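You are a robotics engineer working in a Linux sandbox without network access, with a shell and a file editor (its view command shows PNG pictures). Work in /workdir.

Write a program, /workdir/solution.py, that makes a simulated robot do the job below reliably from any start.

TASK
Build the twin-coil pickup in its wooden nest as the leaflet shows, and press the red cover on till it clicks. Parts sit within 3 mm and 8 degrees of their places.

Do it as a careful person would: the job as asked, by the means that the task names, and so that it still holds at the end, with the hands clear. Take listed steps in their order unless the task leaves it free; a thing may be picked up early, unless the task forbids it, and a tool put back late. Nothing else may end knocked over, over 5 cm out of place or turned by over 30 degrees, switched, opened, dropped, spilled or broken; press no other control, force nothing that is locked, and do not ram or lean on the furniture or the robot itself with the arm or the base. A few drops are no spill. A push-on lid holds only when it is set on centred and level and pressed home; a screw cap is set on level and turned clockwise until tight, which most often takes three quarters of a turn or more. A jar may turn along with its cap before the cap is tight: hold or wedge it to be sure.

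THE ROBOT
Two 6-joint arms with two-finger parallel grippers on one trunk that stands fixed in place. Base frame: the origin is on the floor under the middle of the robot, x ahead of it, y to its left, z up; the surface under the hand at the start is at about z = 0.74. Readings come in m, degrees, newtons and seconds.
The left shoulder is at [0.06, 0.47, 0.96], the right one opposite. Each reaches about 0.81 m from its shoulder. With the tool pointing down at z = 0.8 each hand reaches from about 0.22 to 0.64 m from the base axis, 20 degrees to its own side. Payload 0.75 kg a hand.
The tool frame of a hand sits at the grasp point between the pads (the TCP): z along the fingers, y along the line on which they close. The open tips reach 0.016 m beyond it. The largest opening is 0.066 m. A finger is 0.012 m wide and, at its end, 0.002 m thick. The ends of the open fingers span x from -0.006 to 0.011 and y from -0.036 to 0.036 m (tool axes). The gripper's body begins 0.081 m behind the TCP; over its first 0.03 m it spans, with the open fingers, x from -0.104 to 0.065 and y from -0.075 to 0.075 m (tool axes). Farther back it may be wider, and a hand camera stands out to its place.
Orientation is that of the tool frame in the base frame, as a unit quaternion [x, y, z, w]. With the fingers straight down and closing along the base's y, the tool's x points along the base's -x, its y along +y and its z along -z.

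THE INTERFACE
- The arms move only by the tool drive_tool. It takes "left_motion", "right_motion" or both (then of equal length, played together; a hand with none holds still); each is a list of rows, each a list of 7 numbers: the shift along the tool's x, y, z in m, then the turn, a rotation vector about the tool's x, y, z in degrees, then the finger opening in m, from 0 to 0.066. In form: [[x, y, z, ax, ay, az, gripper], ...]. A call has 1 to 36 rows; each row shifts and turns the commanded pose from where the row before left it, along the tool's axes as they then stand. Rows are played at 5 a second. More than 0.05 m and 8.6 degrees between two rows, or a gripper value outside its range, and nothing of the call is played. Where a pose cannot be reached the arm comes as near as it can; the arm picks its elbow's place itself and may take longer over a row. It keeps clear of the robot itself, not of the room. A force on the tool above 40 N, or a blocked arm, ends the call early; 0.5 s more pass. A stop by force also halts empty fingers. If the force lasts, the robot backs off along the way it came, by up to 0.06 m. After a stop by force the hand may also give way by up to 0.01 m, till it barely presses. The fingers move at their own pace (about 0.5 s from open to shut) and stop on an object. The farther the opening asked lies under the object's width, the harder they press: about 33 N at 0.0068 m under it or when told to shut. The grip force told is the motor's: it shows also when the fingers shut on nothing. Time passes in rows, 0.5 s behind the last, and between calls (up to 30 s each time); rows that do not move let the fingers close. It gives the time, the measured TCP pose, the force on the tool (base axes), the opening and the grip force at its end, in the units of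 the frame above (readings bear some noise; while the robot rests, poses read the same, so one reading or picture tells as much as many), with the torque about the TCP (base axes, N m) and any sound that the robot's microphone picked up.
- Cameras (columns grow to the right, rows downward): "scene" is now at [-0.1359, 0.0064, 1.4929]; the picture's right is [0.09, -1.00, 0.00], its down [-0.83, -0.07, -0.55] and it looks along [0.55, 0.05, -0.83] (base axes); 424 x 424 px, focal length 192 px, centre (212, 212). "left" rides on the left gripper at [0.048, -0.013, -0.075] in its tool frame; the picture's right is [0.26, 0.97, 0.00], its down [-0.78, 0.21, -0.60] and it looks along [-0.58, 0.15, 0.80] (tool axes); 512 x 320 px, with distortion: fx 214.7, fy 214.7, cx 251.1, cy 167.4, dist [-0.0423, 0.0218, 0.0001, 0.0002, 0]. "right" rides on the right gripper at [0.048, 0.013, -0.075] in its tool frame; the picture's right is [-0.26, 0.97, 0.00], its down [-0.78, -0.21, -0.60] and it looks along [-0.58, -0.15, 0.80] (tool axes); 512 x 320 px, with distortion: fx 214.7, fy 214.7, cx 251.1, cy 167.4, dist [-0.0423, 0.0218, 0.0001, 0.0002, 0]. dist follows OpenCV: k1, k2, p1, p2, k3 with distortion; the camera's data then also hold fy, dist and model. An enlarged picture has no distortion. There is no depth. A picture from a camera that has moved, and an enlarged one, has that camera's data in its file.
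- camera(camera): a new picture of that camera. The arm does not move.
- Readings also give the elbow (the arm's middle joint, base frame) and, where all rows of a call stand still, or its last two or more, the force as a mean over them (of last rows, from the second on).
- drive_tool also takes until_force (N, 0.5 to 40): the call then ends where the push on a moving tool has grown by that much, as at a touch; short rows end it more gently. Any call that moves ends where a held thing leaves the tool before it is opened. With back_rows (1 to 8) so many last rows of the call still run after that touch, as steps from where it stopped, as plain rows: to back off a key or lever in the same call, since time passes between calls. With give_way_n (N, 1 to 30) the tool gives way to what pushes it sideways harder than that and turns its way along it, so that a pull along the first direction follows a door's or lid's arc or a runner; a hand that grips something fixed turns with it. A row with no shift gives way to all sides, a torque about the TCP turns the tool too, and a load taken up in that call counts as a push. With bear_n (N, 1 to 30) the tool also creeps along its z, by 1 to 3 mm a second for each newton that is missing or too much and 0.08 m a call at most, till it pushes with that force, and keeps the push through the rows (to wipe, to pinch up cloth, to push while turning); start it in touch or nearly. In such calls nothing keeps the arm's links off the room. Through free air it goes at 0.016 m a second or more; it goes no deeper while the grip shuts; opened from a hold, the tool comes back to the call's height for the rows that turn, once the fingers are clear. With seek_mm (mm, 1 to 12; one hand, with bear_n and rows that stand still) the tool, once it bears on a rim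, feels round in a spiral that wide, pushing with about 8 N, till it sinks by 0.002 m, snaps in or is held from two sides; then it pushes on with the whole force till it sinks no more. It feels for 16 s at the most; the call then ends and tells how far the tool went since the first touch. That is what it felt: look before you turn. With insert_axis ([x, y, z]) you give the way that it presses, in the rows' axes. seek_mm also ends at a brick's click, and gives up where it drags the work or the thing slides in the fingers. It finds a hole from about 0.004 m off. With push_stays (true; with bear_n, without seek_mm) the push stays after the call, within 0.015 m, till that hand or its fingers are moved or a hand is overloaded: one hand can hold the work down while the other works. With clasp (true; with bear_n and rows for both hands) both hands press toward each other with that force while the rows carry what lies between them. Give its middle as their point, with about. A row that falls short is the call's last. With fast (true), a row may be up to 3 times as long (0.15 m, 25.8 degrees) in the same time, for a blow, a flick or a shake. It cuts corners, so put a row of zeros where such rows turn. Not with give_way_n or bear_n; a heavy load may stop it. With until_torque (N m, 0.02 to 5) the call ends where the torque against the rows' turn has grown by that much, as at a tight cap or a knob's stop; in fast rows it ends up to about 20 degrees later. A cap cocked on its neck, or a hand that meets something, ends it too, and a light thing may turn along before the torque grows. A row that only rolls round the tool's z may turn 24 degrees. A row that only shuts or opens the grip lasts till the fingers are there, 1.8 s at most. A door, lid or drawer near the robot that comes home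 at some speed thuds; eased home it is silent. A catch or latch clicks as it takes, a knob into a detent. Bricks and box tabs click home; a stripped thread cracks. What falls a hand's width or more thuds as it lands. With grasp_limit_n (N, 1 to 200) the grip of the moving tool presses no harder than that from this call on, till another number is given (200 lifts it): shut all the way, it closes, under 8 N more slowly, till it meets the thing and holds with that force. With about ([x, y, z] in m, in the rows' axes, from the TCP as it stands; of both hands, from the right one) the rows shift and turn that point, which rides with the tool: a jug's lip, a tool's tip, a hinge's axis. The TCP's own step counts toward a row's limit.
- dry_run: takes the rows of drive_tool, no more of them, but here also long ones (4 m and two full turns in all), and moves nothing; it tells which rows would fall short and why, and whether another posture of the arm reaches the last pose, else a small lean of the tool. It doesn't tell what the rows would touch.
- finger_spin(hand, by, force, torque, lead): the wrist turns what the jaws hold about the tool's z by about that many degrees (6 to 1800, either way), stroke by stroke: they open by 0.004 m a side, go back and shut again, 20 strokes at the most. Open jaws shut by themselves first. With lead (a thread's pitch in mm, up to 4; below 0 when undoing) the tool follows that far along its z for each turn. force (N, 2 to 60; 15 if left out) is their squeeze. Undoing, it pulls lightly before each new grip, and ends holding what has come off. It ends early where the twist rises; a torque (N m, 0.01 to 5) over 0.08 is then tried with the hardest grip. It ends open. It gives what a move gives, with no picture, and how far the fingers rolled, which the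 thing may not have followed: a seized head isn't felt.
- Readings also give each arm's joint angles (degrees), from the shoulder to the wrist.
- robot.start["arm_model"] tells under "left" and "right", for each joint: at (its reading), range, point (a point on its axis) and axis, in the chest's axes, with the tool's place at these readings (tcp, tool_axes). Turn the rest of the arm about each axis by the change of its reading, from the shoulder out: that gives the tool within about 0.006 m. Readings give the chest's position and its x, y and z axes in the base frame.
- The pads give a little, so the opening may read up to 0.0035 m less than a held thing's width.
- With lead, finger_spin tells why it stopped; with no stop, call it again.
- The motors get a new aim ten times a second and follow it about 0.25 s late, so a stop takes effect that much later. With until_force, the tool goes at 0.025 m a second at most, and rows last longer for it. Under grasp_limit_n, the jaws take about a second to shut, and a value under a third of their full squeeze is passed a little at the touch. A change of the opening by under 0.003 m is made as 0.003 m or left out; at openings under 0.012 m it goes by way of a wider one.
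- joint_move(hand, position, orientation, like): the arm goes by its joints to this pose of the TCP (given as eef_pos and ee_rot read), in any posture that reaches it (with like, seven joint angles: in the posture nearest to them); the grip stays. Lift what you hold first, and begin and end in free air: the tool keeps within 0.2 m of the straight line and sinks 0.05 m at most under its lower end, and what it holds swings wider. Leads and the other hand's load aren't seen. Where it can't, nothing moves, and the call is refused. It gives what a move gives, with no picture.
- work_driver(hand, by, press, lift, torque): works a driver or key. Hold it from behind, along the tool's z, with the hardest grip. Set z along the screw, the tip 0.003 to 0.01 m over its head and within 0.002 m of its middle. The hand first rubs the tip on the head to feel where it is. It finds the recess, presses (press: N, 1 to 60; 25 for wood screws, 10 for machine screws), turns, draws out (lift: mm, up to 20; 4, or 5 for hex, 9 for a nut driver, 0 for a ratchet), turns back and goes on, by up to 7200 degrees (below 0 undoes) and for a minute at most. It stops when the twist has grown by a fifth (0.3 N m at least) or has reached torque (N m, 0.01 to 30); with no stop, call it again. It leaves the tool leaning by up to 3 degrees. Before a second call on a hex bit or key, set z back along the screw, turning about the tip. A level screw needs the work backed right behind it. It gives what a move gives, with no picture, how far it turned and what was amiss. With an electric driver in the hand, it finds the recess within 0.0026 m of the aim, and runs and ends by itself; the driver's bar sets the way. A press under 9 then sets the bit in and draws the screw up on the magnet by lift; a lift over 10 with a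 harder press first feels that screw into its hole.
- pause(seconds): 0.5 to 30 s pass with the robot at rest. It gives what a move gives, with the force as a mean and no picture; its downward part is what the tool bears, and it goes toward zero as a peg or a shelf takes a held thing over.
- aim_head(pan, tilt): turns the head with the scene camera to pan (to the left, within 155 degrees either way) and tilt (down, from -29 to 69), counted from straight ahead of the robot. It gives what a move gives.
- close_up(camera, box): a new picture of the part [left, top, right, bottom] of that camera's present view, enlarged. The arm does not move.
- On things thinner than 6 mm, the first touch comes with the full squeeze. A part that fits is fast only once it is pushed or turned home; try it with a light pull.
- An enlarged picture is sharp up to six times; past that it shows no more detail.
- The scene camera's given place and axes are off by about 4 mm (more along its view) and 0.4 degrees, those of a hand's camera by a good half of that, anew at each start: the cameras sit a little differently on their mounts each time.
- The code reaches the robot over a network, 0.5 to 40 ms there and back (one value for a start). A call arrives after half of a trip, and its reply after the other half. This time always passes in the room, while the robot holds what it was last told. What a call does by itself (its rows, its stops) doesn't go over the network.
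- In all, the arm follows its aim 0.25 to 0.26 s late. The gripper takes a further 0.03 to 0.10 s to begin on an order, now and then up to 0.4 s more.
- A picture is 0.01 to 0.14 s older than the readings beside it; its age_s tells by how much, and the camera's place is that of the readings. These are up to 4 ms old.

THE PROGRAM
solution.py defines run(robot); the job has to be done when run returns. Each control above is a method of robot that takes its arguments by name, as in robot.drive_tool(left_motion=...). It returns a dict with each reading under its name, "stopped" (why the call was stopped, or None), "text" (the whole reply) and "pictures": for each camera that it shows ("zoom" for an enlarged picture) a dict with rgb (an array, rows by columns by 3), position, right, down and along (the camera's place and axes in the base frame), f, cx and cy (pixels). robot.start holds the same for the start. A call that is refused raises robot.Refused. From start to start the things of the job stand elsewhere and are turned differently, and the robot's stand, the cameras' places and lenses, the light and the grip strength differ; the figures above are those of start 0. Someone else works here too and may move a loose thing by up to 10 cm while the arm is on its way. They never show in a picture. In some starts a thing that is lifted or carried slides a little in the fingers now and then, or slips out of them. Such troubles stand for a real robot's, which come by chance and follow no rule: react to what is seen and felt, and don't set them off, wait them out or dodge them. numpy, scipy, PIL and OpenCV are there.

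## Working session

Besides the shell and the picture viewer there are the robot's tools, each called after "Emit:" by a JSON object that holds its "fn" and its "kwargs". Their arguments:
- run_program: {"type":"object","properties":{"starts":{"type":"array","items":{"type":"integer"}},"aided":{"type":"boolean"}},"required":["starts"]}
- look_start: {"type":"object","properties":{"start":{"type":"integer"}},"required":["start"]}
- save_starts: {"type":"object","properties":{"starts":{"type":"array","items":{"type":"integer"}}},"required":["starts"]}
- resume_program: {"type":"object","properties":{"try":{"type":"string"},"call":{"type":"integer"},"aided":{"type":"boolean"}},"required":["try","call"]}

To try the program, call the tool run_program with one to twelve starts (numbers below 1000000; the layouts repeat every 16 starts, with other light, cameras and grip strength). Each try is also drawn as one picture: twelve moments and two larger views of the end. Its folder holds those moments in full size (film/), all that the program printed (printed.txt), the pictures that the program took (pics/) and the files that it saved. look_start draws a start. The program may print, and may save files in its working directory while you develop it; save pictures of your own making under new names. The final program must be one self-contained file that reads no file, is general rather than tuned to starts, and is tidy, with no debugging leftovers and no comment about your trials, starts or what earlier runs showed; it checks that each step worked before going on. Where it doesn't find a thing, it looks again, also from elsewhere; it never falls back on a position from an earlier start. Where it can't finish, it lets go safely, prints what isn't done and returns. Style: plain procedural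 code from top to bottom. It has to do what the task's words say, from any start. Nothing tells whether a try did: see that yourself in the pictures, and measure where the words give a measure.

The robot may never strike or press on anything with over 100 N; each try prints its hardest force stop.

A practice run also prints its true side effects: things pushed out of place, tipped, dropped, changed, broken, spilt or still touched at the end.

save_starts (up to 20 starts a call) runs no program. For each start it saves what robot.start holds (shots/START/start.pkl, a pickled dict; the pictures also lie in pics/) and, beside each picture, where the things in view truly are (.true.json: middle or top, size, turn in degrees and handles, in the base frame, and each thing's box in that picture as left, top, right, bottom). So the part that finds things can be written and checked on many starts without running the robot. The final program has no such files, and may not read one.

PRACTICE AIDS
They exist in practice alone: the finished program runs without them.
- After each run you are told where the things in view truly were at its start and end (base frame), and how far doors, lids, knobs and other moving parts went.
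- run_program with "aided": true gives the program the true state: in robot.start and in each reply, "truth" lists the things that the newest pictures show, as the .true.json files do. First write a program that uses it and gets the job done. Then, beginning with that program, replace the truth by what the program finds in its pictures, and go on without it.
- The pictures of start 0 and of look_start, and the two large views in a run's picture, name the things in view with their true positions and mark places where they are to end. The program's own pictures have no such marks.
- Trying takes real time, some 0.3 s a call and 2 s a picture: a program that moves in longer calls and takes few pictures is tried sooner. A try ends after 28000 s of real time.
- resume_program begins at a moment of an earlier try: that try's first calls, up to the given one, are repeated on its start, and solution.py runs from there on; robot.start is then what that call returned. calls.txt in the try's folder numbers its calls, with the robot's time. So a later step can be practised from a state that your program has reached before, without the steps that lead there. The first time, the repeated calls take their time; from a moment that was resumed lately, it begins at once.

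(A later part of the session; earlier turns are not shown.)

```bash
cd /workdir && cat src/d_fit.py src/e_find.py
```

```text
# ---------------------------------------------------------------- fitting shapes to pictures
# A view is a picture with the pose of its camera. A group is a list of (shape, pose) that move as one.

def project(view, points):
    """Pixel columns and rows of points, and their depth."""
    p = apply(inverse(view["pose"]), points)
    depth = np.maximum(p[..., 2:], 1e-4)
    return view["f"] * p[..., :2] / depth + view["centre"], depth[..., 0]


def box_planes(form, pose):
    """The boxes of a shape as sets of six planes; inside is where all of them are negative."""
    planes = np.zeros((len(form["boxes"]), 6, 4))
    planes[:, :3, :3], planes[:, 3:, :3] = np.eye(3), -np.eye(3)
    planes[:, :3, 3], planes[:, 3:, 3] = -form["boxes"][:, 1], form["boxes"][:, 0]
    return planes @ inverse(pose)


def crossing(points, eye, solids, grow=0.0):
    """How far along the way from each point to the eye the last solid is left; 0 for a clear way."""
    level = np.einsum("spk,nk->nsp", solids[..., :3], points) + solids[..., 3] - grow
    slope = np.einsum("spk,nk->nsp", solids[..., :3], eye - points) + 1e-12
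    t = -level / slope
    enter = np.where(slope < 0, t, 0).max(axis=2, initial=0)
    leave = np.where(slope > 0, t, 1).min(axis=2, initial=1)
    return np.where(enter < leave, leave, 0).max(axis=1, initial=0)


def hidden(points, eye, solids, grow):
    """Which points lie behind one of the solids, each grown by so much."""
    return crossing(points, eye, solids, grow) > 0


def planes_of(solids):
    return np.vstack([np.zeros((0, 6, 4))] + [box_planes(form, at) for form, at in solids])


def ground(points, solids, grow=0.0):
    """How high above the table the solids stand at these points."""
    foot = points * [1, 1, 0] + [0, 0, TABLE]
    return crossing(foot, foot + [0, 0, 1], planes_of(solids), grow)


def visible_edges(view, group, pose, screens=()):
    """Points and tangents, in the group's frame, of the edges that the view should show."""
    eye = view["pose"][:3, 3]
    edges, solids = [], [box_planes(form, at) for form, at in screens]
    for form, at in group:
        local_eye = apply(inverse(pose @ at), eye)
        own = [form["edges"]]
        for x, y, foot, top, radius in form["rods"] / MM:
            toward = local_eye[:2] / MM - [x, y]
            spread = np.arccos(min(1, radius / np.linalg.norm(toward)))
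            if spread > 1:
                for a in np.arctan2(toward[1], toward[0]) + np.array([-spread, spread]):
                    u, v = x + radius * np.cos(a), y + radius * np.sin(a)
                    own.append(line((u, v, foot), (u, v, top), unit(local_eye), 8))
        own = np.vstack(own)
        own = own[np.sum(own[:, 6:] * unit(local_eye - own[:, :3]), axis=1) > 0.05]
        edges.append(np.hstack([apply(at, own[:, :3]), own[:, 3:6] @ at[:3, :3].T]))
        solids.append(box_planes(form, pose @ at))
    edges = np.vstack(edges)
    uv, depth = project(view, apply(pose, edges[:, :3]))
    height, width = view["rgb"].shape[:2]
    edges = edges[(depth > 0.02) & (uv > 3).all(axis=1) & (uv < [width - 4, height - 4]).all(axis=1)]
    edges = edges[~hidden(apply(pose, edges[:, :3]), eye, view["fingers"], 0.8 * MM)]
    return edges[~hidden(apply(pose, edges[:, :3]), eye, np.vstack(solids), -0.15 * MM)]


def edge_pixels(view, edges, pose):
    """Where the edges fall in the picture, and their normals there."""
    uv = project(view, apply(pose, edges[:, :3]))[0]
    along = unit(project(view, apply(pose, edges[:, :3] + 1e-4 * edges[:, 3:]))[0] - uv)
    return uv, along[:, ::-1] * [1, -1]


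def sample(image, uv):
    uv = uv.astype(np.float32)
    return cv2.remap(image, uv[..., 0], uv[..., 1], cv2.INTER_LINEAR, borderMode=cv2.BORDER_REPLICATE)


def match_edges(view, uv, normal, reach):
    """For each edge point, the offset along its normal to the likeliest step in colour, and its clearness."""
    span = int(2 * reach) + 3
    offsets = np.arange(-span, span + 1.0)
    across = uv[:, None] + offsets[:, None] * normal[:, None]
    along = (normal[:, ::-1] * [-1, 1])[:, None]
    profile = sum(sample(view["colour"], across + k * along) for k in (-1.5, -0.5, 0.5, 1.5)) / 4
    step = np.linalg.norm(profile[:, 2:] - profile[:, :-2], axis=2) / 2
    before, here, after = step[:, :-2], step[:, 1:-1], step[:, 2:]
    where = offsets[2:-2] + np.clip((after - before) / (2 * np.maximum(2 * here - before - after, 1e-6)), -0.5, 0.5)
    contrast = here / (profile[:, 2:-2, 0] + 30)
    clear = np.where((here >= before) & (here > after), contrast ** 2 / (contrast ** 2 + 0.025 ** 2), 0)
    best = np.argmax(clear * (0.3 + contrast) * np.exp(-0.5 * (where / reach) ** 2), axis=1)
    rows = np.arange(len(uv))
    return where[rows, best], clear[rows, best]


def fit(view, group, pose, spread, start=None, screens=(), reach=5.0):
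    """Moves the group onto the picture's edges.

    It is held to pose by spread (standard deviations of shift and turn, in its own axes). Returns the
    fitted pose, the share of its edge points that were found, and what the picture tells of each axis.
    """
    prior = np.diag(1 / np.square(spread))
    T = pose if start is None else start
    for k, scale in enumerate(np.geomspace(reach, 1.2, 7)):
        if k in (0, 3):
            edges = visible_edges(view, group, T, screens)
            if len(edges) < 6:
                return T, 0.0, np.zeros((6, 6))
        uv, normal = edge_pixels(view, edges, T)
        offset, clear = match_edges(view, uv, normal, scale)
        to_camera = inverse(view["pose"]) @ T
        p = apply(to_camera, edges[:, :3])
        pull = np.c_[normal, -np.sum(normal * p[:, :2], axis=1) / p[:, 2]] * view["f"] / p[:, 2:] @ to_camera[:3, :3]
        J = np.hstack([pull, np.cross(edges[:, :3], pull)])
        away, delta = to_twist(inverse(pose) @ T), np.zeros(6)
        for _ in range(4):
            weight = clear / (1 + ((offset - J @ delta) / (0.8 * scale)) ** 2) ** 2 / scale
            information = J.T @ (weight[:, None] * J)
            delta = np.linalg.solve(information + prior, J.T @ (weight * offset) - prior @ away)
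        T = T @ to_pose(delta)
    return T, np.mean(clear * (np.abs(offset - J @ delta) < 1.2)), information


def edge_maps(view, blur):
    """For eight directions, how surely an edge with that normal runs near each pixel."""
    smooth = cv2.GaussianBlur(view["colour"], (0, 0), 0.8)
    gy, gx = np.gradient(smooth, axis=(0, 1))
    xx, xy, yy = (gx * gx).sum(2), (gx * gy).sum(2), (gy * gy).sum(2)
    power = (xx + yy) / (smooth[..., 0] + 30) ** 2
    clear = power / (power + 0.03 ** 2)
    twice = np.arctan2(2 * xy, xx - yy)
    kernel = np.ones((2 * blur + 1,) * 2, np.uint8)
    maps = [clear * np.maximum(np.cos(twice - k * np.pi / 4), 0) ** 3 for k in range(8)]
    return np.array([cv2.GaussianBlur(cv2.dilate(m.astype(np.float32), kernel), (0, 0), 1 + blur / 2) for m in maps])


def search(view, group, pose, radius, yaws=(0.0,), screens=(), keep=3):
    """The best few poses, slid and turned in the group's own plane, to start a fit from."""
    edges = visible_edges(view, group, pose, screens)
    if len(edges) < 6:
        return [pose]
    edges = edges[::1 + len(edges) // 250]
    pixel = np.median(project(view, apply(pose, edges[:, :3]))[1]) / view["f"]
    pitch = max(2.5 * pixel, radius / 14)
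    blur = round(pitch / pixel / 2)
    if blur not in view["maps"]:
        view["maps"][blur] = edge_maps(view, blur)
    maps = view["maps"][blur]
    steps = np.arange(-int(radius / pitch) - 1, int(radius / pitch) + 2) * pitch
    slides = np.stack(np.meshgrid(steps, steps, [0.0], indexing="ij"), axis=-1)
    scores = []
    for yaw in yaws:
        T = pose @ turn(2, yaw)
        normal = edge_pixels(view, edges, T)[1]
        way = np.round(np.arctan2(normal[:, 1], normal[:, 0]) / (np.pi / 8)).astype(int) % 8
        uv = np.round(project(view, apply(T, edges[:, :3]) + slides @ pose[:3, :3].T)[0]).astype(int)
        inside = np.clip(uv, 0, np.array(maps.shape[:0:-1]) - 1)
        scores.append((maps[way, inside[..., 1], inside[..., 0]] * (inside == uv).all(axis=-1)).mean(axis=-1))
    scores = np.array(scores)
    peaks = np.argwhere(scores == ndimage.maximum_filter(scores, 3))
    peaks = sorted(peaks, key=lambda p: -scores[tuple(p)])[:keep]
    return [pose @ shift(steps[i], steps[j]) @ turn(2, yaws[k]) for k, i, j in peaks]


def locate(view, group, pose, spread, radius, yaws=(0.0,), screens=()):
    """The best fit within radius of pose."""
    fits = [fit(view, group, pose, spread, start, screens) for start in [pose] + search(view, group, pose, radius, yaws, screens)]
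    return max(fits, key=lambda f: f[1])



# ---------------------------------------------------------------- finding the loose parts
# A thing is a dict with its kind and pose. A tint is log brightness, log red / green and
# log blue / green, each counted from the colour of the mat.

TINTS = {  # lowest and highest tint of the face that looks up
    "cover": ((-2.0, 0.6, -0.3), (0.0, 2.0, 0.3)),
    "base": ((-1.5, -0.9, -0.12), (0.5, -0.22, 0.12)),
    "coil": ((-1.5, -0.09, 0.06), (-0.4, 0.09, 0.24)),
    "magnet": ((-0.6, -0.08, 0.1), (0.2, 0.04, 0.23)),
    "pole": ((-0.35, -0.125, 0.055), (1.0, 0.04, 0.3)),
}
LIES = [  # kind, pose at rest on the table, and length, width and height in mm of the face that looks up
    ("cover", shift(), (106, 56, 16)),
    ("base", shift(), (108, 56, 9)),
    ("coil", shift(), (92, 22, 14)),
    ("magnet", shift(), (72, 12, 8)),
    ("pole", shift(), (7, 7, 21.2)),
    ("pole", shift(-10.6 * MM, 0, 4.7 * MM) @ turn(1, np.pi / 2), (19, 5, 8.5)),
]
END_OVER = shift(z=21.2 * MM) @ turn(1, np.pi)
AREA = np.array([(-0.29, -0.225), (0.34, 0.2)])  # where parts are looked for, seen from the nest
FLAT = np.array([5 * MM, 5 * MM, 0.3 * MM, 0.003, 0.003, 0.2])
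TILTED = np.array([8 * MM, 8 * MM, 5 * MM, 0.15, 0.15, 0.2])


def tint(rgb):
    r, g, b = np.moveaxis(np.log(rgb + 4), -1, 0)
    return np.stack([g, r - g, b - g], axis=-1)


def likeness(view, kind):
    """How much each pixel is coloured like this kind of part."""
    low, high = TINTS[kind]
    margin = np.minimum(view["tint"] - low, high - view["tint"]) / [0.2, 0.04, 0.04]
    return np.clip(0.5 + margin.min(axis=2), 0, 1).astype(np.float32)


def solids_of(things):
    return [(SHAPES[t["kind"]], t["pose"]) for t in things]


def middle(thing):
    return apply(thing["pose"], [0, 0, SIZES[thing["kind"]][2] / 2 * MM])


def in_sight(view, points, screens=(), grow=2 * MM):
    uv, depth = project(view, points)
    seen = (depth > 0.02) & (uv > 2).all(axis=1) & (uv < np.array(view["rgb"].shape[1::-1]) - 3).all(axis=1)
    seen[seen] = ~hidden(points[seen], view["pose"][:3, 3], np.vstack([view["fingers"], planes_of(screens)]), grow)
    return seen


def silhouette(view, screens):
    """The pixels that these solids cover."""
    mask = np.zeros(view["rgb"].shape[:2], np.uint8)
    for form, at in screens:
        for corners in form["boxes"]:
            uv, depth = project(view, apply(at, np.stack(np.meshgrid(*corners.T), axis=-1).reshape(-1, 3)))
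            if depth.min() > 0.01:
                cv2.fillConvexPoly(mask, cv2.convexHull(np.round(uv).astype(np.int32)), 1)
    return cv2.dilate(mask, np.ones((3, 3), np.uint8))


def patches(view, nest, likely, free, face):
    """Where a patch of the face's size stands out in the map: its score, its middle and its yaw."""
    length, width, height = face
    cell = 1.0 if length < 30 else 2.0
    spans = [np.arange(low - 0.04, high + 0.04, cell * MM) for low, high in AREA.T]
    grid = np.stack(np.meshgrid(*spans, [height * MM]), axis=-1)[:, :, 0]
    uv, depth = project(view, apply(nest, grid))
    uv[(depth < 0.02) | (depth > 1.3 * cell * MM * view["f"])] = -9
    top, known = [sample(m.astype(np.float32), uv) * (uv > 0).all(axis=2) * (uv < m.shape[::-1]).all(axis=2) for m in (likely * free, free)]
    half = int((np.hypot(length, width) / 2 + 8) / cell)
    x, y = np.meshgrid(*[np.arange(-half, half + 1) * cell] * 2)
    yaws, scores = np.arange(0, 180, 180 if length == width else 15 if length < 30 else 7.5) * DEG, []
    for yaw in yaws:
        u, v = x * np.cos(yaw) + y * np.sin(yaw), y * np.cos(yaw) - x * np.sin(yaw)
        out = np.maximum(np.abs(u) - length / 2, np.abs(v) - width / 2)
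        inner, rim = [(k / k.sum()).astype(np.float32) for k in (out < 0, (out > 1.5) & (out < 5))]
        score = cv2.filter2D(top, -1, inner) / np.maximum(cv2.filter2D(known, -1, inner), 0.7) - cv2.filter2D(top, -1, rim)
        scores.append(cv2.GaussianBlur(score, (0, 0), width / 14 / cell))
    best = np.max(scores, axis=0) * ((grid[..., :2] > AREA[0]) & (grid[..., :2] < AREA[1])).all(axis=2)
    found = []
    while best.max() > 0.3 and len(found) < 30:
        i, j = np.unravel_index(np.argmax(best), best.shape)
        yaw = yaws[np.argmax([s[i, j] for s in scores])]
        found.append((best[i, j], apply(nest, grid[i, j]), yaw + yaw_of(nest)))
        cv2.ellipse(best, ((int(j), int(i)), ((1.4 * length + 6) / cell, (1.5 * width + 8) / cell), yaw / DEG), 0, -1)
    return found


def resting_places(view, point, solids):
    """The spots along the line of sight to a face at which its part would rest on the table or on a solid."""
    rises = np.arange(0, 42) * MM
    sight = view["pose"][:3, 3] - point
    spots = point + np.outer(rises / sight[2], sight)
    spots[:, 2] = ground(spots, solids, 0.1 * MM)
    return spots[np.abs(spots[:, 2] - rises) <= 0.5 * MM] + [0, 0, TABLE]


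def measure(view, kind, pose, spread, radius, screens, yaws=(0.0,)):
    """Fits one part; spread is given along the table, with x along the part. Returns its pose and the share of edges found."""
    lying = kind == "pole" and abs(pose[2, 2]) < 0.5
    centre, along = middle({"kind": kind, "pose": pose}), pose[:3, 2 if lying else 0]
    flip = END_OVER if lying and along @ (view["pose"][:3, 3] - centre) < 0 else np.eye(4)
    flat = shift(*centre) @ turn(2, np.arctan2(along[1], along[0]))
    lie = inverse(flat) @ pose
    T, share, _ = locate(view, [(SHAPES[kind], lie @ flip)], flat, spread, radius, yaws, screens)
    return T @ lie, share


def upright(thing):
    return abs(thing["pose"][2, 2]) > 0.7


def credit(view, thing, likely, free):
    """How well a find is borne out: wholly in view, coloured as it should be, and unlike what is round it."""
    half = np.array(SIZES[thing["kind"]]) / 2 * MM
    spread = np.stack(np.meshgrid(np.linspace(-1, 1, 7), [-1, 0, 1], [0, 2]), axis=-1).reshape(-1, 3)
    whole = in_sight(view, apply(thing["pose"], half * spread), grow=0).mean()
    pixels = view["f"] * MM / project(view, middle(thing))[1]
    away = cv2.distanceTransform(1 - silhouette(view, solids_of([thing])), cv2.DIST_L2, 3) / pixels
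    rim = (away > 1) & (away < 4) & free
    apart = 1 - likely[rim].sum() / max(rim.sum(), 1)
    if thing["kind"] != "pole":
        return apart * min(1, whole / 0.85) ** 2
    if upright(thing):
        face = apply(thing["pose"], half * spread[spread[:, 2] > 0] * [0.5, 0.35, 1])
    else:
        axis = apply(thing["pose"], np.outer(np.linspace(4, 17, 12), [0, 0, MM]))
        face = axis + 4.7 * MM * unit(unit(view["pose"][:3, 3] - axis) + [0, 0, 0.5])
    uv = project(view, face)[0][None]
    bright = sample(view["tint"], uv)[0, :, 0]
    even = 1.5 - bright.std() / 0.12 if upright(thing) else 1 + bright.max() / 0.3
    return apart * whole ** 3 * min(1, sample(likely * free, uv).mean() / 0.8) ** 2 * np.clip(even, 0, 1)


def detect(view, nest, fixed):
    """The loose parts that the view shows, beside the fixed solids."""
    things = []
    for kind in TINTS:
        solids = fixed + solids_of(things)
        free = view["clear"] & (silhouette(view, [s for s in fixed if s[0] is SHAPES[kind]]) == 0)
        for solid in solids:
            if solid[0] is SHAPES["magnet"] or solid[0] is SHAPES["coil"]:
                grey = silhouette(view, [solid]) > 0
                if grey.any():
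                    free &= ~grey | (view["tint"][..., 0] > np.percentile(view["tint"][grey, 0], 70) + 0.15)
        likely, found = likeness(view, kind), []
        for _, lie, face in [entry for entry in LIES if entry[0] == kind]:
            yaws = (0.0,) if face[0] == face[1] else np.arange(-2, 3) * face[1] ** 0.5 / face[0]
            for score, point, yaw in patches(view, nest, likely, free, face):
                for spot in resting_places(view, point, solids if kind == "pole" else []):
                    pose = shift(*spot) @ turn(2, yaw) @ lie
                    pose, share = measure(view, kind, pose, FLAT, face[1] / 3.5 * MM, solids, yaws)
                    if kind == "base" or (share < 0.75 and kind != "pole"):
                        pose, share = measure(view, kind, pose, TILTED, 2 * MM, ())
                    thing = {"kind": kind, "pose": pose, "share": share, "score": score}
                    thing["worth"] = share * credit(view, thing, likely, free) * min(1, 0.55 + score)
                    found.append(thing)
        taken = np.zeros(free.shape, bool)
        for thing in sorted(found, key=lambda t: -t["worth"]):
            own = silhouette(view, solids_of([thing])) > 0
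            if thing["worth"] > 0.5 and (own & taken).sum() < 0.3 * own.sum():
                things.append(thing)
                taken |= own
    return things
```

```bash
cd /workdir && cat src/f_look.py src/g_plan.py
```

```text
# ---------------------------------------------------------------- keeping the hand clear
# The job is a dict with the robot, its arms, the nest's pose, the loose things and those that are built in.

MAP_CORNER, MAP_SHAPE = np.array([-0.42, -0.34]), (620, 900)


def fixed_solids(job):
    return [(SHAPES[kind], job["nest"] @ at) for kind, at in FIXTURES.items()] + solids_of(job["built"])


def all_solids(job, but=None):
    return fixed_solids(job) + solids_of([t for t in job["things"] if t is not but])


def box_corners(form):
    return np.array([np.stack(np.meshgrid(*corners.T), axis=-1).reshape(-1, 3) for corners in form["boxes"]])


def height_map(job, but=None):
    """How high things stand, for each mm round the nest. Beside and behind the mat, room is left for the neighbours."""
    heights = np.zeros(MAP_SHAPE, np.float32)
    boxes = [box for form, at in all_solids(job, but) for box in apply(inverse(job["nest"]) @ at, box_corners(form))]
    for box in sorted(boxes, key=lambda b: b[:, 2].max()):
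        outline_cells = np.round((box[:, :2] - MAP_CORNER) / MM).astype(np.int32)
        cv2.fillConvexPoly(heights, cv2.convexHull(outline_cells), float(box[:, 2].max()))
    x, y = np.arange(MAP_SHAPE[1]) * MM + MAP_CORNER[0], np.arange(MAP_SHAPE[0])[:, None] * MM + MAP_CORNER[1]
    beside = 0.06 * ((x < -0.255) & (y < 0.03)) + 0.04 * ((x < -0.3) & (y >= 0.03)) + 0.035 * (x > 0.345)
    return np.maximum(heights, np.maximum(beside, 2.5 * (-0.225 - y))).astype(np.float32)


def widen(heights, margin):
    size = 2 * round(margin / MM) + 1
    return cv2.dilate(heights, cv2.getStructuringElement(cv2.MORPH_ELLIPSE if size < 12 else cv2.MORPH_RECT, (size, size)))


def overlap(job, heights, points):
    """How far the lowest of the points lies under the map."""
    local = apply(inverse(job["nest"]), points)
    cells = np.clip(np.round((local[:, :2] - MAP_CORNER) / MM).astype(int), 0, [MAP_SHAPE[1] - 1, MAP_SHAPE[0] - 1])
    return np.max(heights[cells[:, 1], cells[:, 0]] - local[:, 2])


def lattice(*axes):
    return np.stack(np.meshgrid(*axes), axis=-1).reshape(-1, len(axes))


@lru_cache(maxsize=64)
def hand_points(*openings):
    """Points on the fingers, their rail, the camera and its bracket."""
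    points = [lattice([-30, 30], np.linspace(-75, 75, 11), [-81]), lattice([42, 66], [-35, 0, 35], [-72, -97]),
              lattice([-104, -80], [-21, 21], [-105, -140])]
    for opening in openings:
        for z in (16, 14, 12, 9, 6, 2, -3, -9, -16, -24, -34):
            out = opening / 2 / MM + 8.75 - 0.45 * z
            points.append(lattice(np.linspace(0.35 * z - 6.9, 12.2 - 0.22 * z, 5), [-out, out], [z]))
        points.append(lattice([-25, 0, 30], [-opening / 2 / MM - 26, opening / 2 / MM + 26], [-42]))
    return np.vstack(points) * MM


def part_points(kind):
    length, width, height = SIZES[kind]
    return lattice(np.linspace(-length, length, 9) / 2, np.linspace(-width, width, 5) / 2, [0, height]) * MM


def travel(job, arm, goal, margin=0.012):
    """Goes to a pose by way of a height that clears everything. Tells whether it got there."""
    body = hand_points(arm["width"], arm["opening"])
    if arm["held"]:
        body = np.vstack([body, apply(arm["held"]["pose"], part_points(arm["held"]["kind"]))])
    heights = np.maximum(widen(height_map(job), 0.02), 0.028)
    start, end = arm["joints"], joints_for(arm, goal)
    count = 2 + int(np.linalg.norm((end - start) * [3, 3, 2, 1, 1.3, 1]) / (7 * DEG))
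    poses = [tool_pose(arm, q) for q in np.linspace(start, end, count)]
    lifts = ndimage.maximum_filter1d([max(0, overlap(job, heights, apply(T, body)) + margin) for T in poses], 3, output=float)
    lifts[-1] = max(lifts[-1], 0.012)
    raised = [shift(z=lift) @ T for lift, T in zip(lifts, poses)]
    across = [joints_for(arm, T) for T in raised[:1] + raised + raised[-1:]]
    return follow(arm, straight(arm, poses[0], raised[0], 0.015) + across + straight(arm, raised[-1], goal, 0.01), rest=1)


def park(arm):
    """Takes the hand up and aside, out of the scene camera's view."""
    home = backward(arm["hand"], shift(0.3, 0.47 * SIDE[arm["hand"]], 1.0) @ turn(1, np.pi))
    if np.abs(arm["joints"] - home)[:3].max() > 10 * DEG:
        here = tool_pose(arm)
        path = straight(arm, here, shift(z=max(0, TABLE + 0.13 - here[2, 3])) @ here)
        home[5] = np.clip(path[-1][5], -2, 2)
        follow(arm, path + list(np.linspace(path[-1], home, 14)))


def call_up(job, hand):
    """Gives one arm the table to itself."""
    park(job["arms"][OTHER[hand]])
    return job["arms"][hand]


# ---------------------------------------------------------------- taking pictures

OPPONENT = np.array([[0.33, 0.34, 0.33], [1, -1, 0], [-0.5, -0.5, 1]], np.float32)
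WIDE = [64, 0, 448, 240]


def make_view(picture, pose):
    rgb = picture["rgb"].astype(np.float32)
    return {"rgb": rgb, "colour": cv2.GaussianBlur(rgb @ OPPONENT.T, (0, 0), 0.6), "f": picture["f"], "maps": {},
            "centre": np.array([picture["cx"], picture["cy"]]) - 0.5, "pose": pose, "fingers": np.zeros((0, 6, 4))}


def box_around(picture, pose, points):
    """The part of a camera's full picture that shows these points."""
    size = np.array(picture["rgb"].shape[1::-1])
    uv = project({"pose": pose, "f": picture["f"], "centre": [picture["cx"], picture["cy"]]}, points)[0]
    low, high = np.clip(uv.min(axis=0), 0, size), np.clip(uv.max(axis=0), 0, size)
    half = size / 2 * max(np.max((high - low) / size), 1 / 6)
    centre = np.clip((low + high) / 2, half, size - half)
    return [int(round(v)) for v in np.r_[centre - half, centre + half]]


def scene_view(job, points):
    box = box_around(job["scene"], job["scene pose"], points)
    return make_view(job["robot"].close_up(camera="scene", box=box)["pictures"]["zoom"], job["scene pose"])


def eye_of(arm):
    """The camera's true pose in the tool's frame."""
    return to_pose(arm["errors"][12:]) @ arm["mount"]


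def anchor(arm, view):
    """Puts a hand's view where the arm's errors say it was taken from."""
    view["tool"] = tool_pose(arm, view["joints"])
    view["pose"] = view["tool"] @ eye_of(arm)
    view["fingers"] = finger_planes(view["width"]) @ inverse(view["tool"])
    return view


def hand_view(arm, points=None):
    robot, hand = arm["robot"], arm["hand"]
    box = WIDE if points is None else box_around(robot.start["pictures"][hand], tool_pose(arm) @ eye_of(arm), points)
    picture = robot.close_up(camera=hand, box=box)["pictures"]["zoom"]
    arm["joints"] = backward(hand, camera_pose(picture) @ inverse(arm["mount"]))
    return anchor(arm, dict(make_view(picture, None), joints=arm["joints"], width=arm["width"]))


def tinted(job, view):
    """Adds the view's colours as counted from the mat's, and the pixels that the fingers leave clear."""
    colours = tint(cv2.GaussianBlur(view["rgb"], (0, 0), 0.8))
    mat = apply(job["nest"], lattice(np.arange(-0.21, 0.21, 0.01), np.arange(-0.16, 0.16, 0.01), [MM]))
    mat = mat[in_sight(view, mat, fixed_solids(job), 0)]
    samples = sample(colours, project(view, mat)[0][None]) if len(mat) > 5 else colours
    view["tint"] = colours - np.median(samples, axis=(0, 1))
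    height, width = colours.shape[:2]
    pixels = lattice(np.arange(2, width, 4), np.arange(2, height, 4))
    rays = apply(view["pose"], np.c_[(pixels - view["centre"]) / view["f"], np.ones(len(pixels))])
    covered = hidden(rays, view["pose"][:3, 3], view["fingers"], MM).reshape(height // 4, -1)
    view["clear"] = cv2.resize(covered.astype(np.uint8), (width, height)) == 0
    return view


def viewpoints(arm, point, away):
    """Poses within reach from which the hand's camera looks steeply at a point."""
    sighted = apply(arm["mount"], away * unit(np.array([0, -0.33, 1])))
    heading = np.arctan2(point[1] - 0.47 * SIDE[arm["hand"]], point[0] - 0.06)
    turns = [turn(2, heading + swing) @ turn(1, np.pi - lean) @ turn(2, spin)
             for swing, lean, spin in lattice([-50, -25, 0, 25, 50], [10, 20, 30, 40], np.arange(15, 360, 30)) * DEG]
    poses = [shift(*(point - apply(R, sighted))) @ R for R in turns]
    return [T for T in poses if room(joints_for(arm, T)) > 4 * DEG and (T @ arm["mount"])[2, 3] > point[2] + 0.87 * away]


# ---------------------------------------------------------------- finding the kit and learning the arms' errors

KIT = [(SHAPES[kind], at) for kind, at in FIXTURES.items()]
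ERROR_SIZES = np.repeat([6 * MM, 0.4 * DEG, 1.5 * DEG, 1.5 * DEG, 2 * MM, 0.3 * DEG], 3)


def find_kit(job):
    """Finds the nest with the scene camera, and sets that camera's pose right by it."""
    for pan, tilt in [(0, 51), (15, 47), (-15, 47)]:
        job["robot"].aim_head(pan=pan, tilt=tilt)
        job["scene"] = job["robot"].camera(camera="scene")["pictures"]["scene"]
        job["scene pose"] = camera_pose(job["scene"])
        side = 0.6 * np.tan(pan * DEG)
        view = scene_view(job, lattice([0.3, 0.6], [side - 0.28, side + 0.34], [TABLE]))
        starts = [search(view, KIT, shift(x, side + y, TABLE) @ turn(2, np.pi / 2), 0.055, (-0.08, 0, 0.08), keep=1)[0]
                  for x in (0.42, 0.52) for y in (-0.1, 0, 0.1)]
        nest, share, _ = max([fit(view, KIT, T, [0.01, 0.01, 1e-4, 1e-4, 1e-4, 0.05]) for T in starts], key=lambda f: f[1])
        if share > 0.45:
            job["nest"] = shift(nest[0, 3], nest[1, 3], TABLE) @ turn(2, yaw_of(nest))
            seen = fit(view, KIT, job["nest"], [0.01, 0.01, 0.005, 0.007, 0.007, 0.03])[0]
            job["scene pose"] = job["nest"] @ inverse(seen) @ job["scene pose"]
            return True
    return False


def sighting(view, pose, information, joints=None):
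    """What a fit tells about the camera: the pose seen from it and the weight of that."""
    doubt = np.linalg.inv(information + np.eye(6)) + np.diag(np.repeat([0.12 * MM, 0.05 * DEG], 3) ** 2)
    return {"seen": inverse(pose) @ view["pose"], "weight": np.linalg.cholesky(np.linalg.inv(doubt)).T, "joints": joints}


def misfits(scaled, arm, nest, sightings):
    """How badly a set of errors explains the sightings of the kit and of the fingers."""
    arm["errors"] = scaled * ERROR_SIZES
    eye, rest = inverse(eye_of(arm)), [scaled]
    for s in sightings:
        target = np.eye(4) if s["joints"] is None else inverse(tool_pose(arm, s["joints"])) @ nest
        rest.append(s["weight"] @ to_twist(s["seen"] @ eye @ target))
    return np.concatenate(rest)


def explain(job, arm, sightings):
    best = least_squares(misfits, arm["errors"] / ERROR_SIZES, args=(arm, job["nest"], sightings),
                         loss="soft_l1", f_scale=2, max_nfev=30)
    arm["errors"] = best.x * ERROR_SIZES


def sight_fingers(view):
    group, bare = [(finger_shape(view["width"]), np.eye(4))], dict(view, fingers=np.zeros((0, 6, 4)))
    spread = ERROR_SIZES[12:]
    fits = [locate(bare, group, view["tool"] @ shift(z=z * MM), spread, 5 * MM) for z in (-2, 0, 2)]
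    pose, share, information = fit(bare, group, view["tool"], spread, max(fits, key=lambda f: f[1])[0], reach=2)
    trace("fingers", view, group, pose, share)
    return [sighting(view, pose, information)] if share > 0.6 else []


def sight_kit(job, view, doubt):
    spread, screens = np.repeat([doubt, 4 * doubt], 3), solids_of(job["things"])
    levels = (-0.5, 0, 0.5) if doubt > 0.02 else (0,)
    starts = [T for z in levels for T in search(view, KIT, job["nest"] @ shift(z=z * doubt), 1.3 * doubt, np.array([-2, 0, 2]) * doubt)]
    fits = [fit(view, KIT, job["nest"], spread, T, screens, 4 + 300 * doubt) for T in [job["nest"]] + starts]
    pose, share, information = fit(view, KIT, job["nest"], 10 * spread, max(fits, key=lambda f: f[1])[0], screens, 3)
    trace("kit", view, KIT, pose, share)
    return [sighting(view, pose, information, view["joints"])] if share > 0.55 else []


def calibrate(job, arm):
    """Looks at the kit and the fingers from postures that differ widely, and works out the arm's errors."""
    spots = apply(job["nest"], [(0.02, 0.01, 0), (0.11, 0, 0), (0.03, 0.08, 0)])
    postures = np.array([joints_for(arm, T) for spot in spots for T in viewpoints(arm, spot, 0.215)])
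    chosen = [postures[np.argmax([tool_pose(arm, q)[2, 3] for q in postures])]]
    for _ in range(6):
        gaps = np.linalg.norm((postures[:, None] - chosen) * [4, 2, 2, 2, 2, 0.5], axis=2)
        chosen.append(postures[np.argmax(gaps.min(axis=1))])
    views = []
    for k, q in enumerate(sorted(chosen, key=lambda q: q[5])):
        arm["opening"] = (0.064, 0.048, 0.032)[k % 3]
        travel(job, arm, tool_pose(arm, q), 0.045)
        views.append(hand_view(arm))
    fingers, kit = [s for view in views for s in sight_fingers(view)], []
    for view in views:
        kit += sight_kit(job, anchor(arm, view), 0.03 / (1 + len(kit)))
        explain(job, arm, fingers + kit)
    kit = [s for view in views for s in sight_kit(job, anchor(arm, view), 0.004)]
    explain(job, arm, fingers + kit)
    log("calibrated", arm["hand"], len(fingers), len(kit), arm["errors"] / ERROR_SIZES, misfits(arm["errors"] / ERROR_SIZES, arm, job["nest"], fingers + kit)[18:].reshape(-1, 6).std(axis=1))
    return len(kit) >= 4 and len(fingers) >= 2


# ---------------------------------------------------------------- choosing a grasp
# A grasp gives the tool's pose in the part's frame; the fingers close along the part's y. At a positive
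# lean the camera is above the fingers. A rough grasp only serves to put a part somewhere handier.

def grasp(width, x, z, lean, cost=0.0, y=0.0, yaw=0.0, roll=0.0, rough=False):
    """The fingers' lowest corner lies z mm above the part's underside."""
    lean, yaw, roll = lean * DEG, yaw * DEG, roll * DEG
    z += 5 * abs(np.sin(lean)) * (abs(lean) < 1.1) + width / 2 * abs(np.tan(roll))
    tool = shift(x * MM, y * MM, z * MM) @ turn(2, yaw) @ turn(0, roll) @ turn(1, np.pi + lean) @ shift(*-TIP)
    tag = np.round([width, x, y, lean / DEG, yaw / DEG, roll / DEG])  # DEBUG
    return {"tag": tag, "tool": tool, "width": width * MM / np.cos(roll), "cost": cost, "rough": rough}  # DEBUG
    return {"tool": tool, "width": width * MM / np.cos(roll), "cost": cost, "rough": rough}


LEANS = range(-35, 45, 5)
GRASPS = {
    "base": [grasp(27, x, 9, lean) for x in (-PIN, PIN) for lean in LEANS]
    + [grasp(3.8, PIN, 9, lean, 2, y, yaw, rough=True) for y in (-ROW, ROW) for yaw in range(0, 360, 15) for lean in (0, 15, 30)],
    "magnet": [grasp(12, x, 2.8, lean, abs(x) / 8) for x in (0, -8, 8, -16, 16) for lean in LEANS],
    "coil": [grasp(21.9, x, 8.5, lean, abs(x) / 7) for x in (0, -8, 8, -16, 16) for lean in LEANS],
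    "pole": [grasp(9.4, 0, 9.5, lean) for lean in range(-55, 60, 5)]
    + [grasp(9.4, 0, 10.6, lean, rough=True) for lean in (65, 75, 90, 105, 115)],
    "cover": [grasp(51.9, x, 9, lean, abs(x) / 15) for x in (0, -12, 12, -24, 24) for lean in LEANS]
    + [grasp(51.9, x, 4, lean, abs(x) / 30 + (roll / 10) ** 2 + (yaw / 10) ** 2, 0, yaw, roll, True)
       for x, lean, yaw, roll in lattice([-25, 0, 25], [-30, 20, 35], [-12, 0, 12], [-18, -12, -6, 0, 6, 12, 18])],
}
ASPECTS = {kind: [turn(2, 0), turn(2, np.pi)] for kind in SEATS}
ASPECTS["pole"] = [end @ turn(2, a * DEG) for end in (np.eye(4), END_OVER) for a in range(0, 360, 15)]
DEPTHS = {"base": 4.7 * MM, "magnet": 4 * MM, "coil": 13.7 * MM, "pole": 14 * MM, "cover": 22 * MM}  # how far each goes in
GAPS = [(14 * MM, 0.0), (9 * MM, 0.5), (5.5 * MM, 2.0)]  # how much wider than the part the fingers open, and the cost
RELEASE = 3.5 * MM


def height_maps(job, but=None):
    heights = height_map(job, but)
    return [widen(heights, margin * MM) for margin in (0, 1, 2, 4)]


def posture_cost(arm, tool):
    """How badly a pose suits the arm and its camera."""
    if tool[2, 2] > -0.5 or abs(tool[2, 1]) > 0.33:
        return np.inf
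    joints = joints_for(arm, tool)
    if room(joints) < 1.5 * DEG:
        return np.inf
    sight = np.arccos(unit(tool[:3, :3] @ (arm["mount"][:3, 3] - TIP))[2])
    return (max(0, 60 - joints[2] / DEG) / 12) ** 2 + (max(0, 30 - joints[4] / DEG) / 10) ** 2 + (sight / 0.6) ** 2 + 8 * tool[2, 1] ** 2


def squeeze_cost(job, maps, points):
    """How close the points come to other things."""
    for heights, cost in zip(maps[::-1], (0, 1, 3, 8)):
        if overlap(job, heights, points) <= 0:
            return cost
    return np.inf


def best_pick(job, arm, thing, hold, maps):
    """The cheapest way to take a thing with this grasp: cost, aspect and opening."""
    best = (np.inf, None, None)
    for aspect in ASPECTS[thing["kind"]]:
        tool = thing["pose"] @ aspect @ hold["tool"]
        posture = posture_cost(arm, tool) + hold["cost"]
        for gap, cost in GAPS:
            if posture + cost < best[0]:
                opening = min(OPEN, hold["width"] + gap)
                cost += posture + squeeze_cost(job, maps, apply(tool, hand_points(hold["width"], opening)))
                best = min(best, (cost, aspect, opening), key=lambda b: b[0])
    return best


def hand_stop(job, maps, tool, width):
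    """How far above this pose the hand has to stay."""
    return max(0, overlap(job, maps[1], apply(tool, hand_points(width, width + RELEASE))))


def best_place(job, arm, kind, target, hold, maps, depth):
    """The cheapest way to put a part down with this grasp: cost and aspect."""
    costs = [posture_cost(arm, target @ aspect @ hold["tool"]) for aspect in ASPECTS[kind]]
    for k in np.argsort(costs):
        tool = target @ ASPECTS[kind][k] @ hold["tool"]
        if np.isfinite(costs[k]) and hand_stop(job, maps, tool, hold["width"]) <= 0.45 * depth:
            return 1.5 * costs[k], ASPECTS[kind][k]
    return np.inf, None


def endings(job, kind, seats, maps):
    """Every arm and grasp that can bring this kind of part to one of the seats."""
    plans = []
    for hand, arm in job["arms"].items():
        seat = max(seats, key=lambda s: s[1, 3] + SIDE[hand] * s[0, 3])
        for hold in GRASPS[kind]:
            cost, aspect = (np.inf, None) if hold["rough"] else best_place(job, arm, kind, job["nest"] @ seat, hold, maps, DEPTHS[kind])
            if aspect is not None:
                plans.append({"hand": hand, "hold": hold, "cost": cost, "seat": seat, "target": job["nest"] @ seat @ aspect})
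    return sorted(plans, key=lambda p: p["cost"] + p["hold"]["cost"])


def plan_direct(job, thing, plans, maps, limit=np.inf):
    """The cheapest of the plans with a pick put before it, or None."""
    best = None
    for plan in plans:
        if plan["cost"] + plan["hold"]["cost"] < limit:
            cost, aspect, opening = best_pick(job, job["arms"][plan["hand"]], thing, plan["hold"], maps)
            if cost + plan["cost"] < limit:
                limit = cost + plan["cost"]
                best = dict(plan, cost=limit, thing=thing, aspect=aspect, opening=opening)
    return best


def free_spots(job, thing, maps, lies):
    """Poses on the bare mat with room round them, the nearest first."""
    heights, points = widen(maps[0], 0.016), part_points(thing["kind"])
    spots = [job["nest"] @ shift(x, y) for x, y in lattice(np.arange(-0.19, 0.2, 0.02), np.arange(-0.13, 0.14, 0.02))]
    for spot in sorted(spots, key=lambda s: distance(s, thing["pose"])):
        for lie in lies:
            if distance(spot, thing["pose"]) > 0.02 and overlap(job, heights, apply(spot @ lie, points)) < MM:
                yield spot @ lie


def plan_aside(job, thing, plans, maps):
    """A plan that puts the thing on the mat where it is easy to take again, or None."""
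    kind = thing["kind"]
    picks = [(*best_pick(job, arm, thing, hold, maps), arm, hold) for arm in job["arms"].values() for hold in GRASPS[kind]]
    picks = sorted([p for p in picks if np.isfinite(p[0])], key=lambda p: p[0])[:6]
    turned = [turn(2, a * DEG) for a in (0, 30, 150, 60, 120, 90)]
    for lies in [[shift()], [T @ LIES[-1][1] for T in turned]] if kind == "pole" else [turned]:
        for target in free_spots(job, thing, maps, lies) if picks else []:
            for cost, aspect, opening, arm, hold in picks:
                more, end = best_place(job, arm, kind, target, hold, maps, 0)
                if more < cost + 4:
                    onward = plan_direct(job, dict(thing, pose=target), plans, maps, plans[0]["cost"] + (3 if target[2, 2] > 0.5 else 7))
                    if onward:
                        return {"hand": arm["hand"], "hold": hold, "cost": cost + onward["cost"] + 5, "seat": None,
                                "target": target @ end, "thing": thing, "aspect": aspect, "opening": opening}
                    break
    return None


def neighbours(job, thing, margin):
    """The other loose things that lie over this one or within a margin of it, the highest first."""
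    own = widen(height_map(dict(job, things=[thing])) - height_map(dict(job, things=[])), margin)
    shadows = [apply(t["pose"], part_points(t["kind"])) * [1, 1, 0] + [0, 0, TABLE] for t in job["things"]]
    near = [t for t, shadow in zip(job["things"], shadows) if t is not thing and overlap(job, own, shadow) > MM]
    return sorted(near, key=lambda t: -middle(t)[2])


def make_plan(job, kind, seats):
    """What to move next so as to fill one of the seats, or None."""
    options = []
    for thing in sorted([t for t in job["things"] if t["kind"] == kind], key=lambda t: t.get("failures", 0) - upright(t) - t["worth"]):
        maps = height_maps(job, thing)
        riders = [t for t in neighbours(job, thing, MM) if middle(t)[2] > middle(thing)[2] + 5 * MM and t["kind"] == "pole"]
        plans = endings(job, kind, seats, maps)
        plan = None if riders else plan_direct(job, thing, plans, maps)
        if plan and plan["cost"] < plans[0]["cost"] + 7:
            return plan
        options.append((thing, maps, plans, plan, riders))
    for thing, maps, plans, plan, riders in options:
        found = [p for p in (plan, None if riders else plan_aside(job, thing, plans, maps)) if p]
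        if found:
            return min(found, key=lambda p: p["cost"])
        for other in riders or neighbours(job, thing, 0.02):
            maps = height_maps(job, other)
            plan = plan_aside(job, other, endings(job, other["kind"], SEATS[other["kind"]], maps), maps)
            if plan:
                return plan
    return None
```

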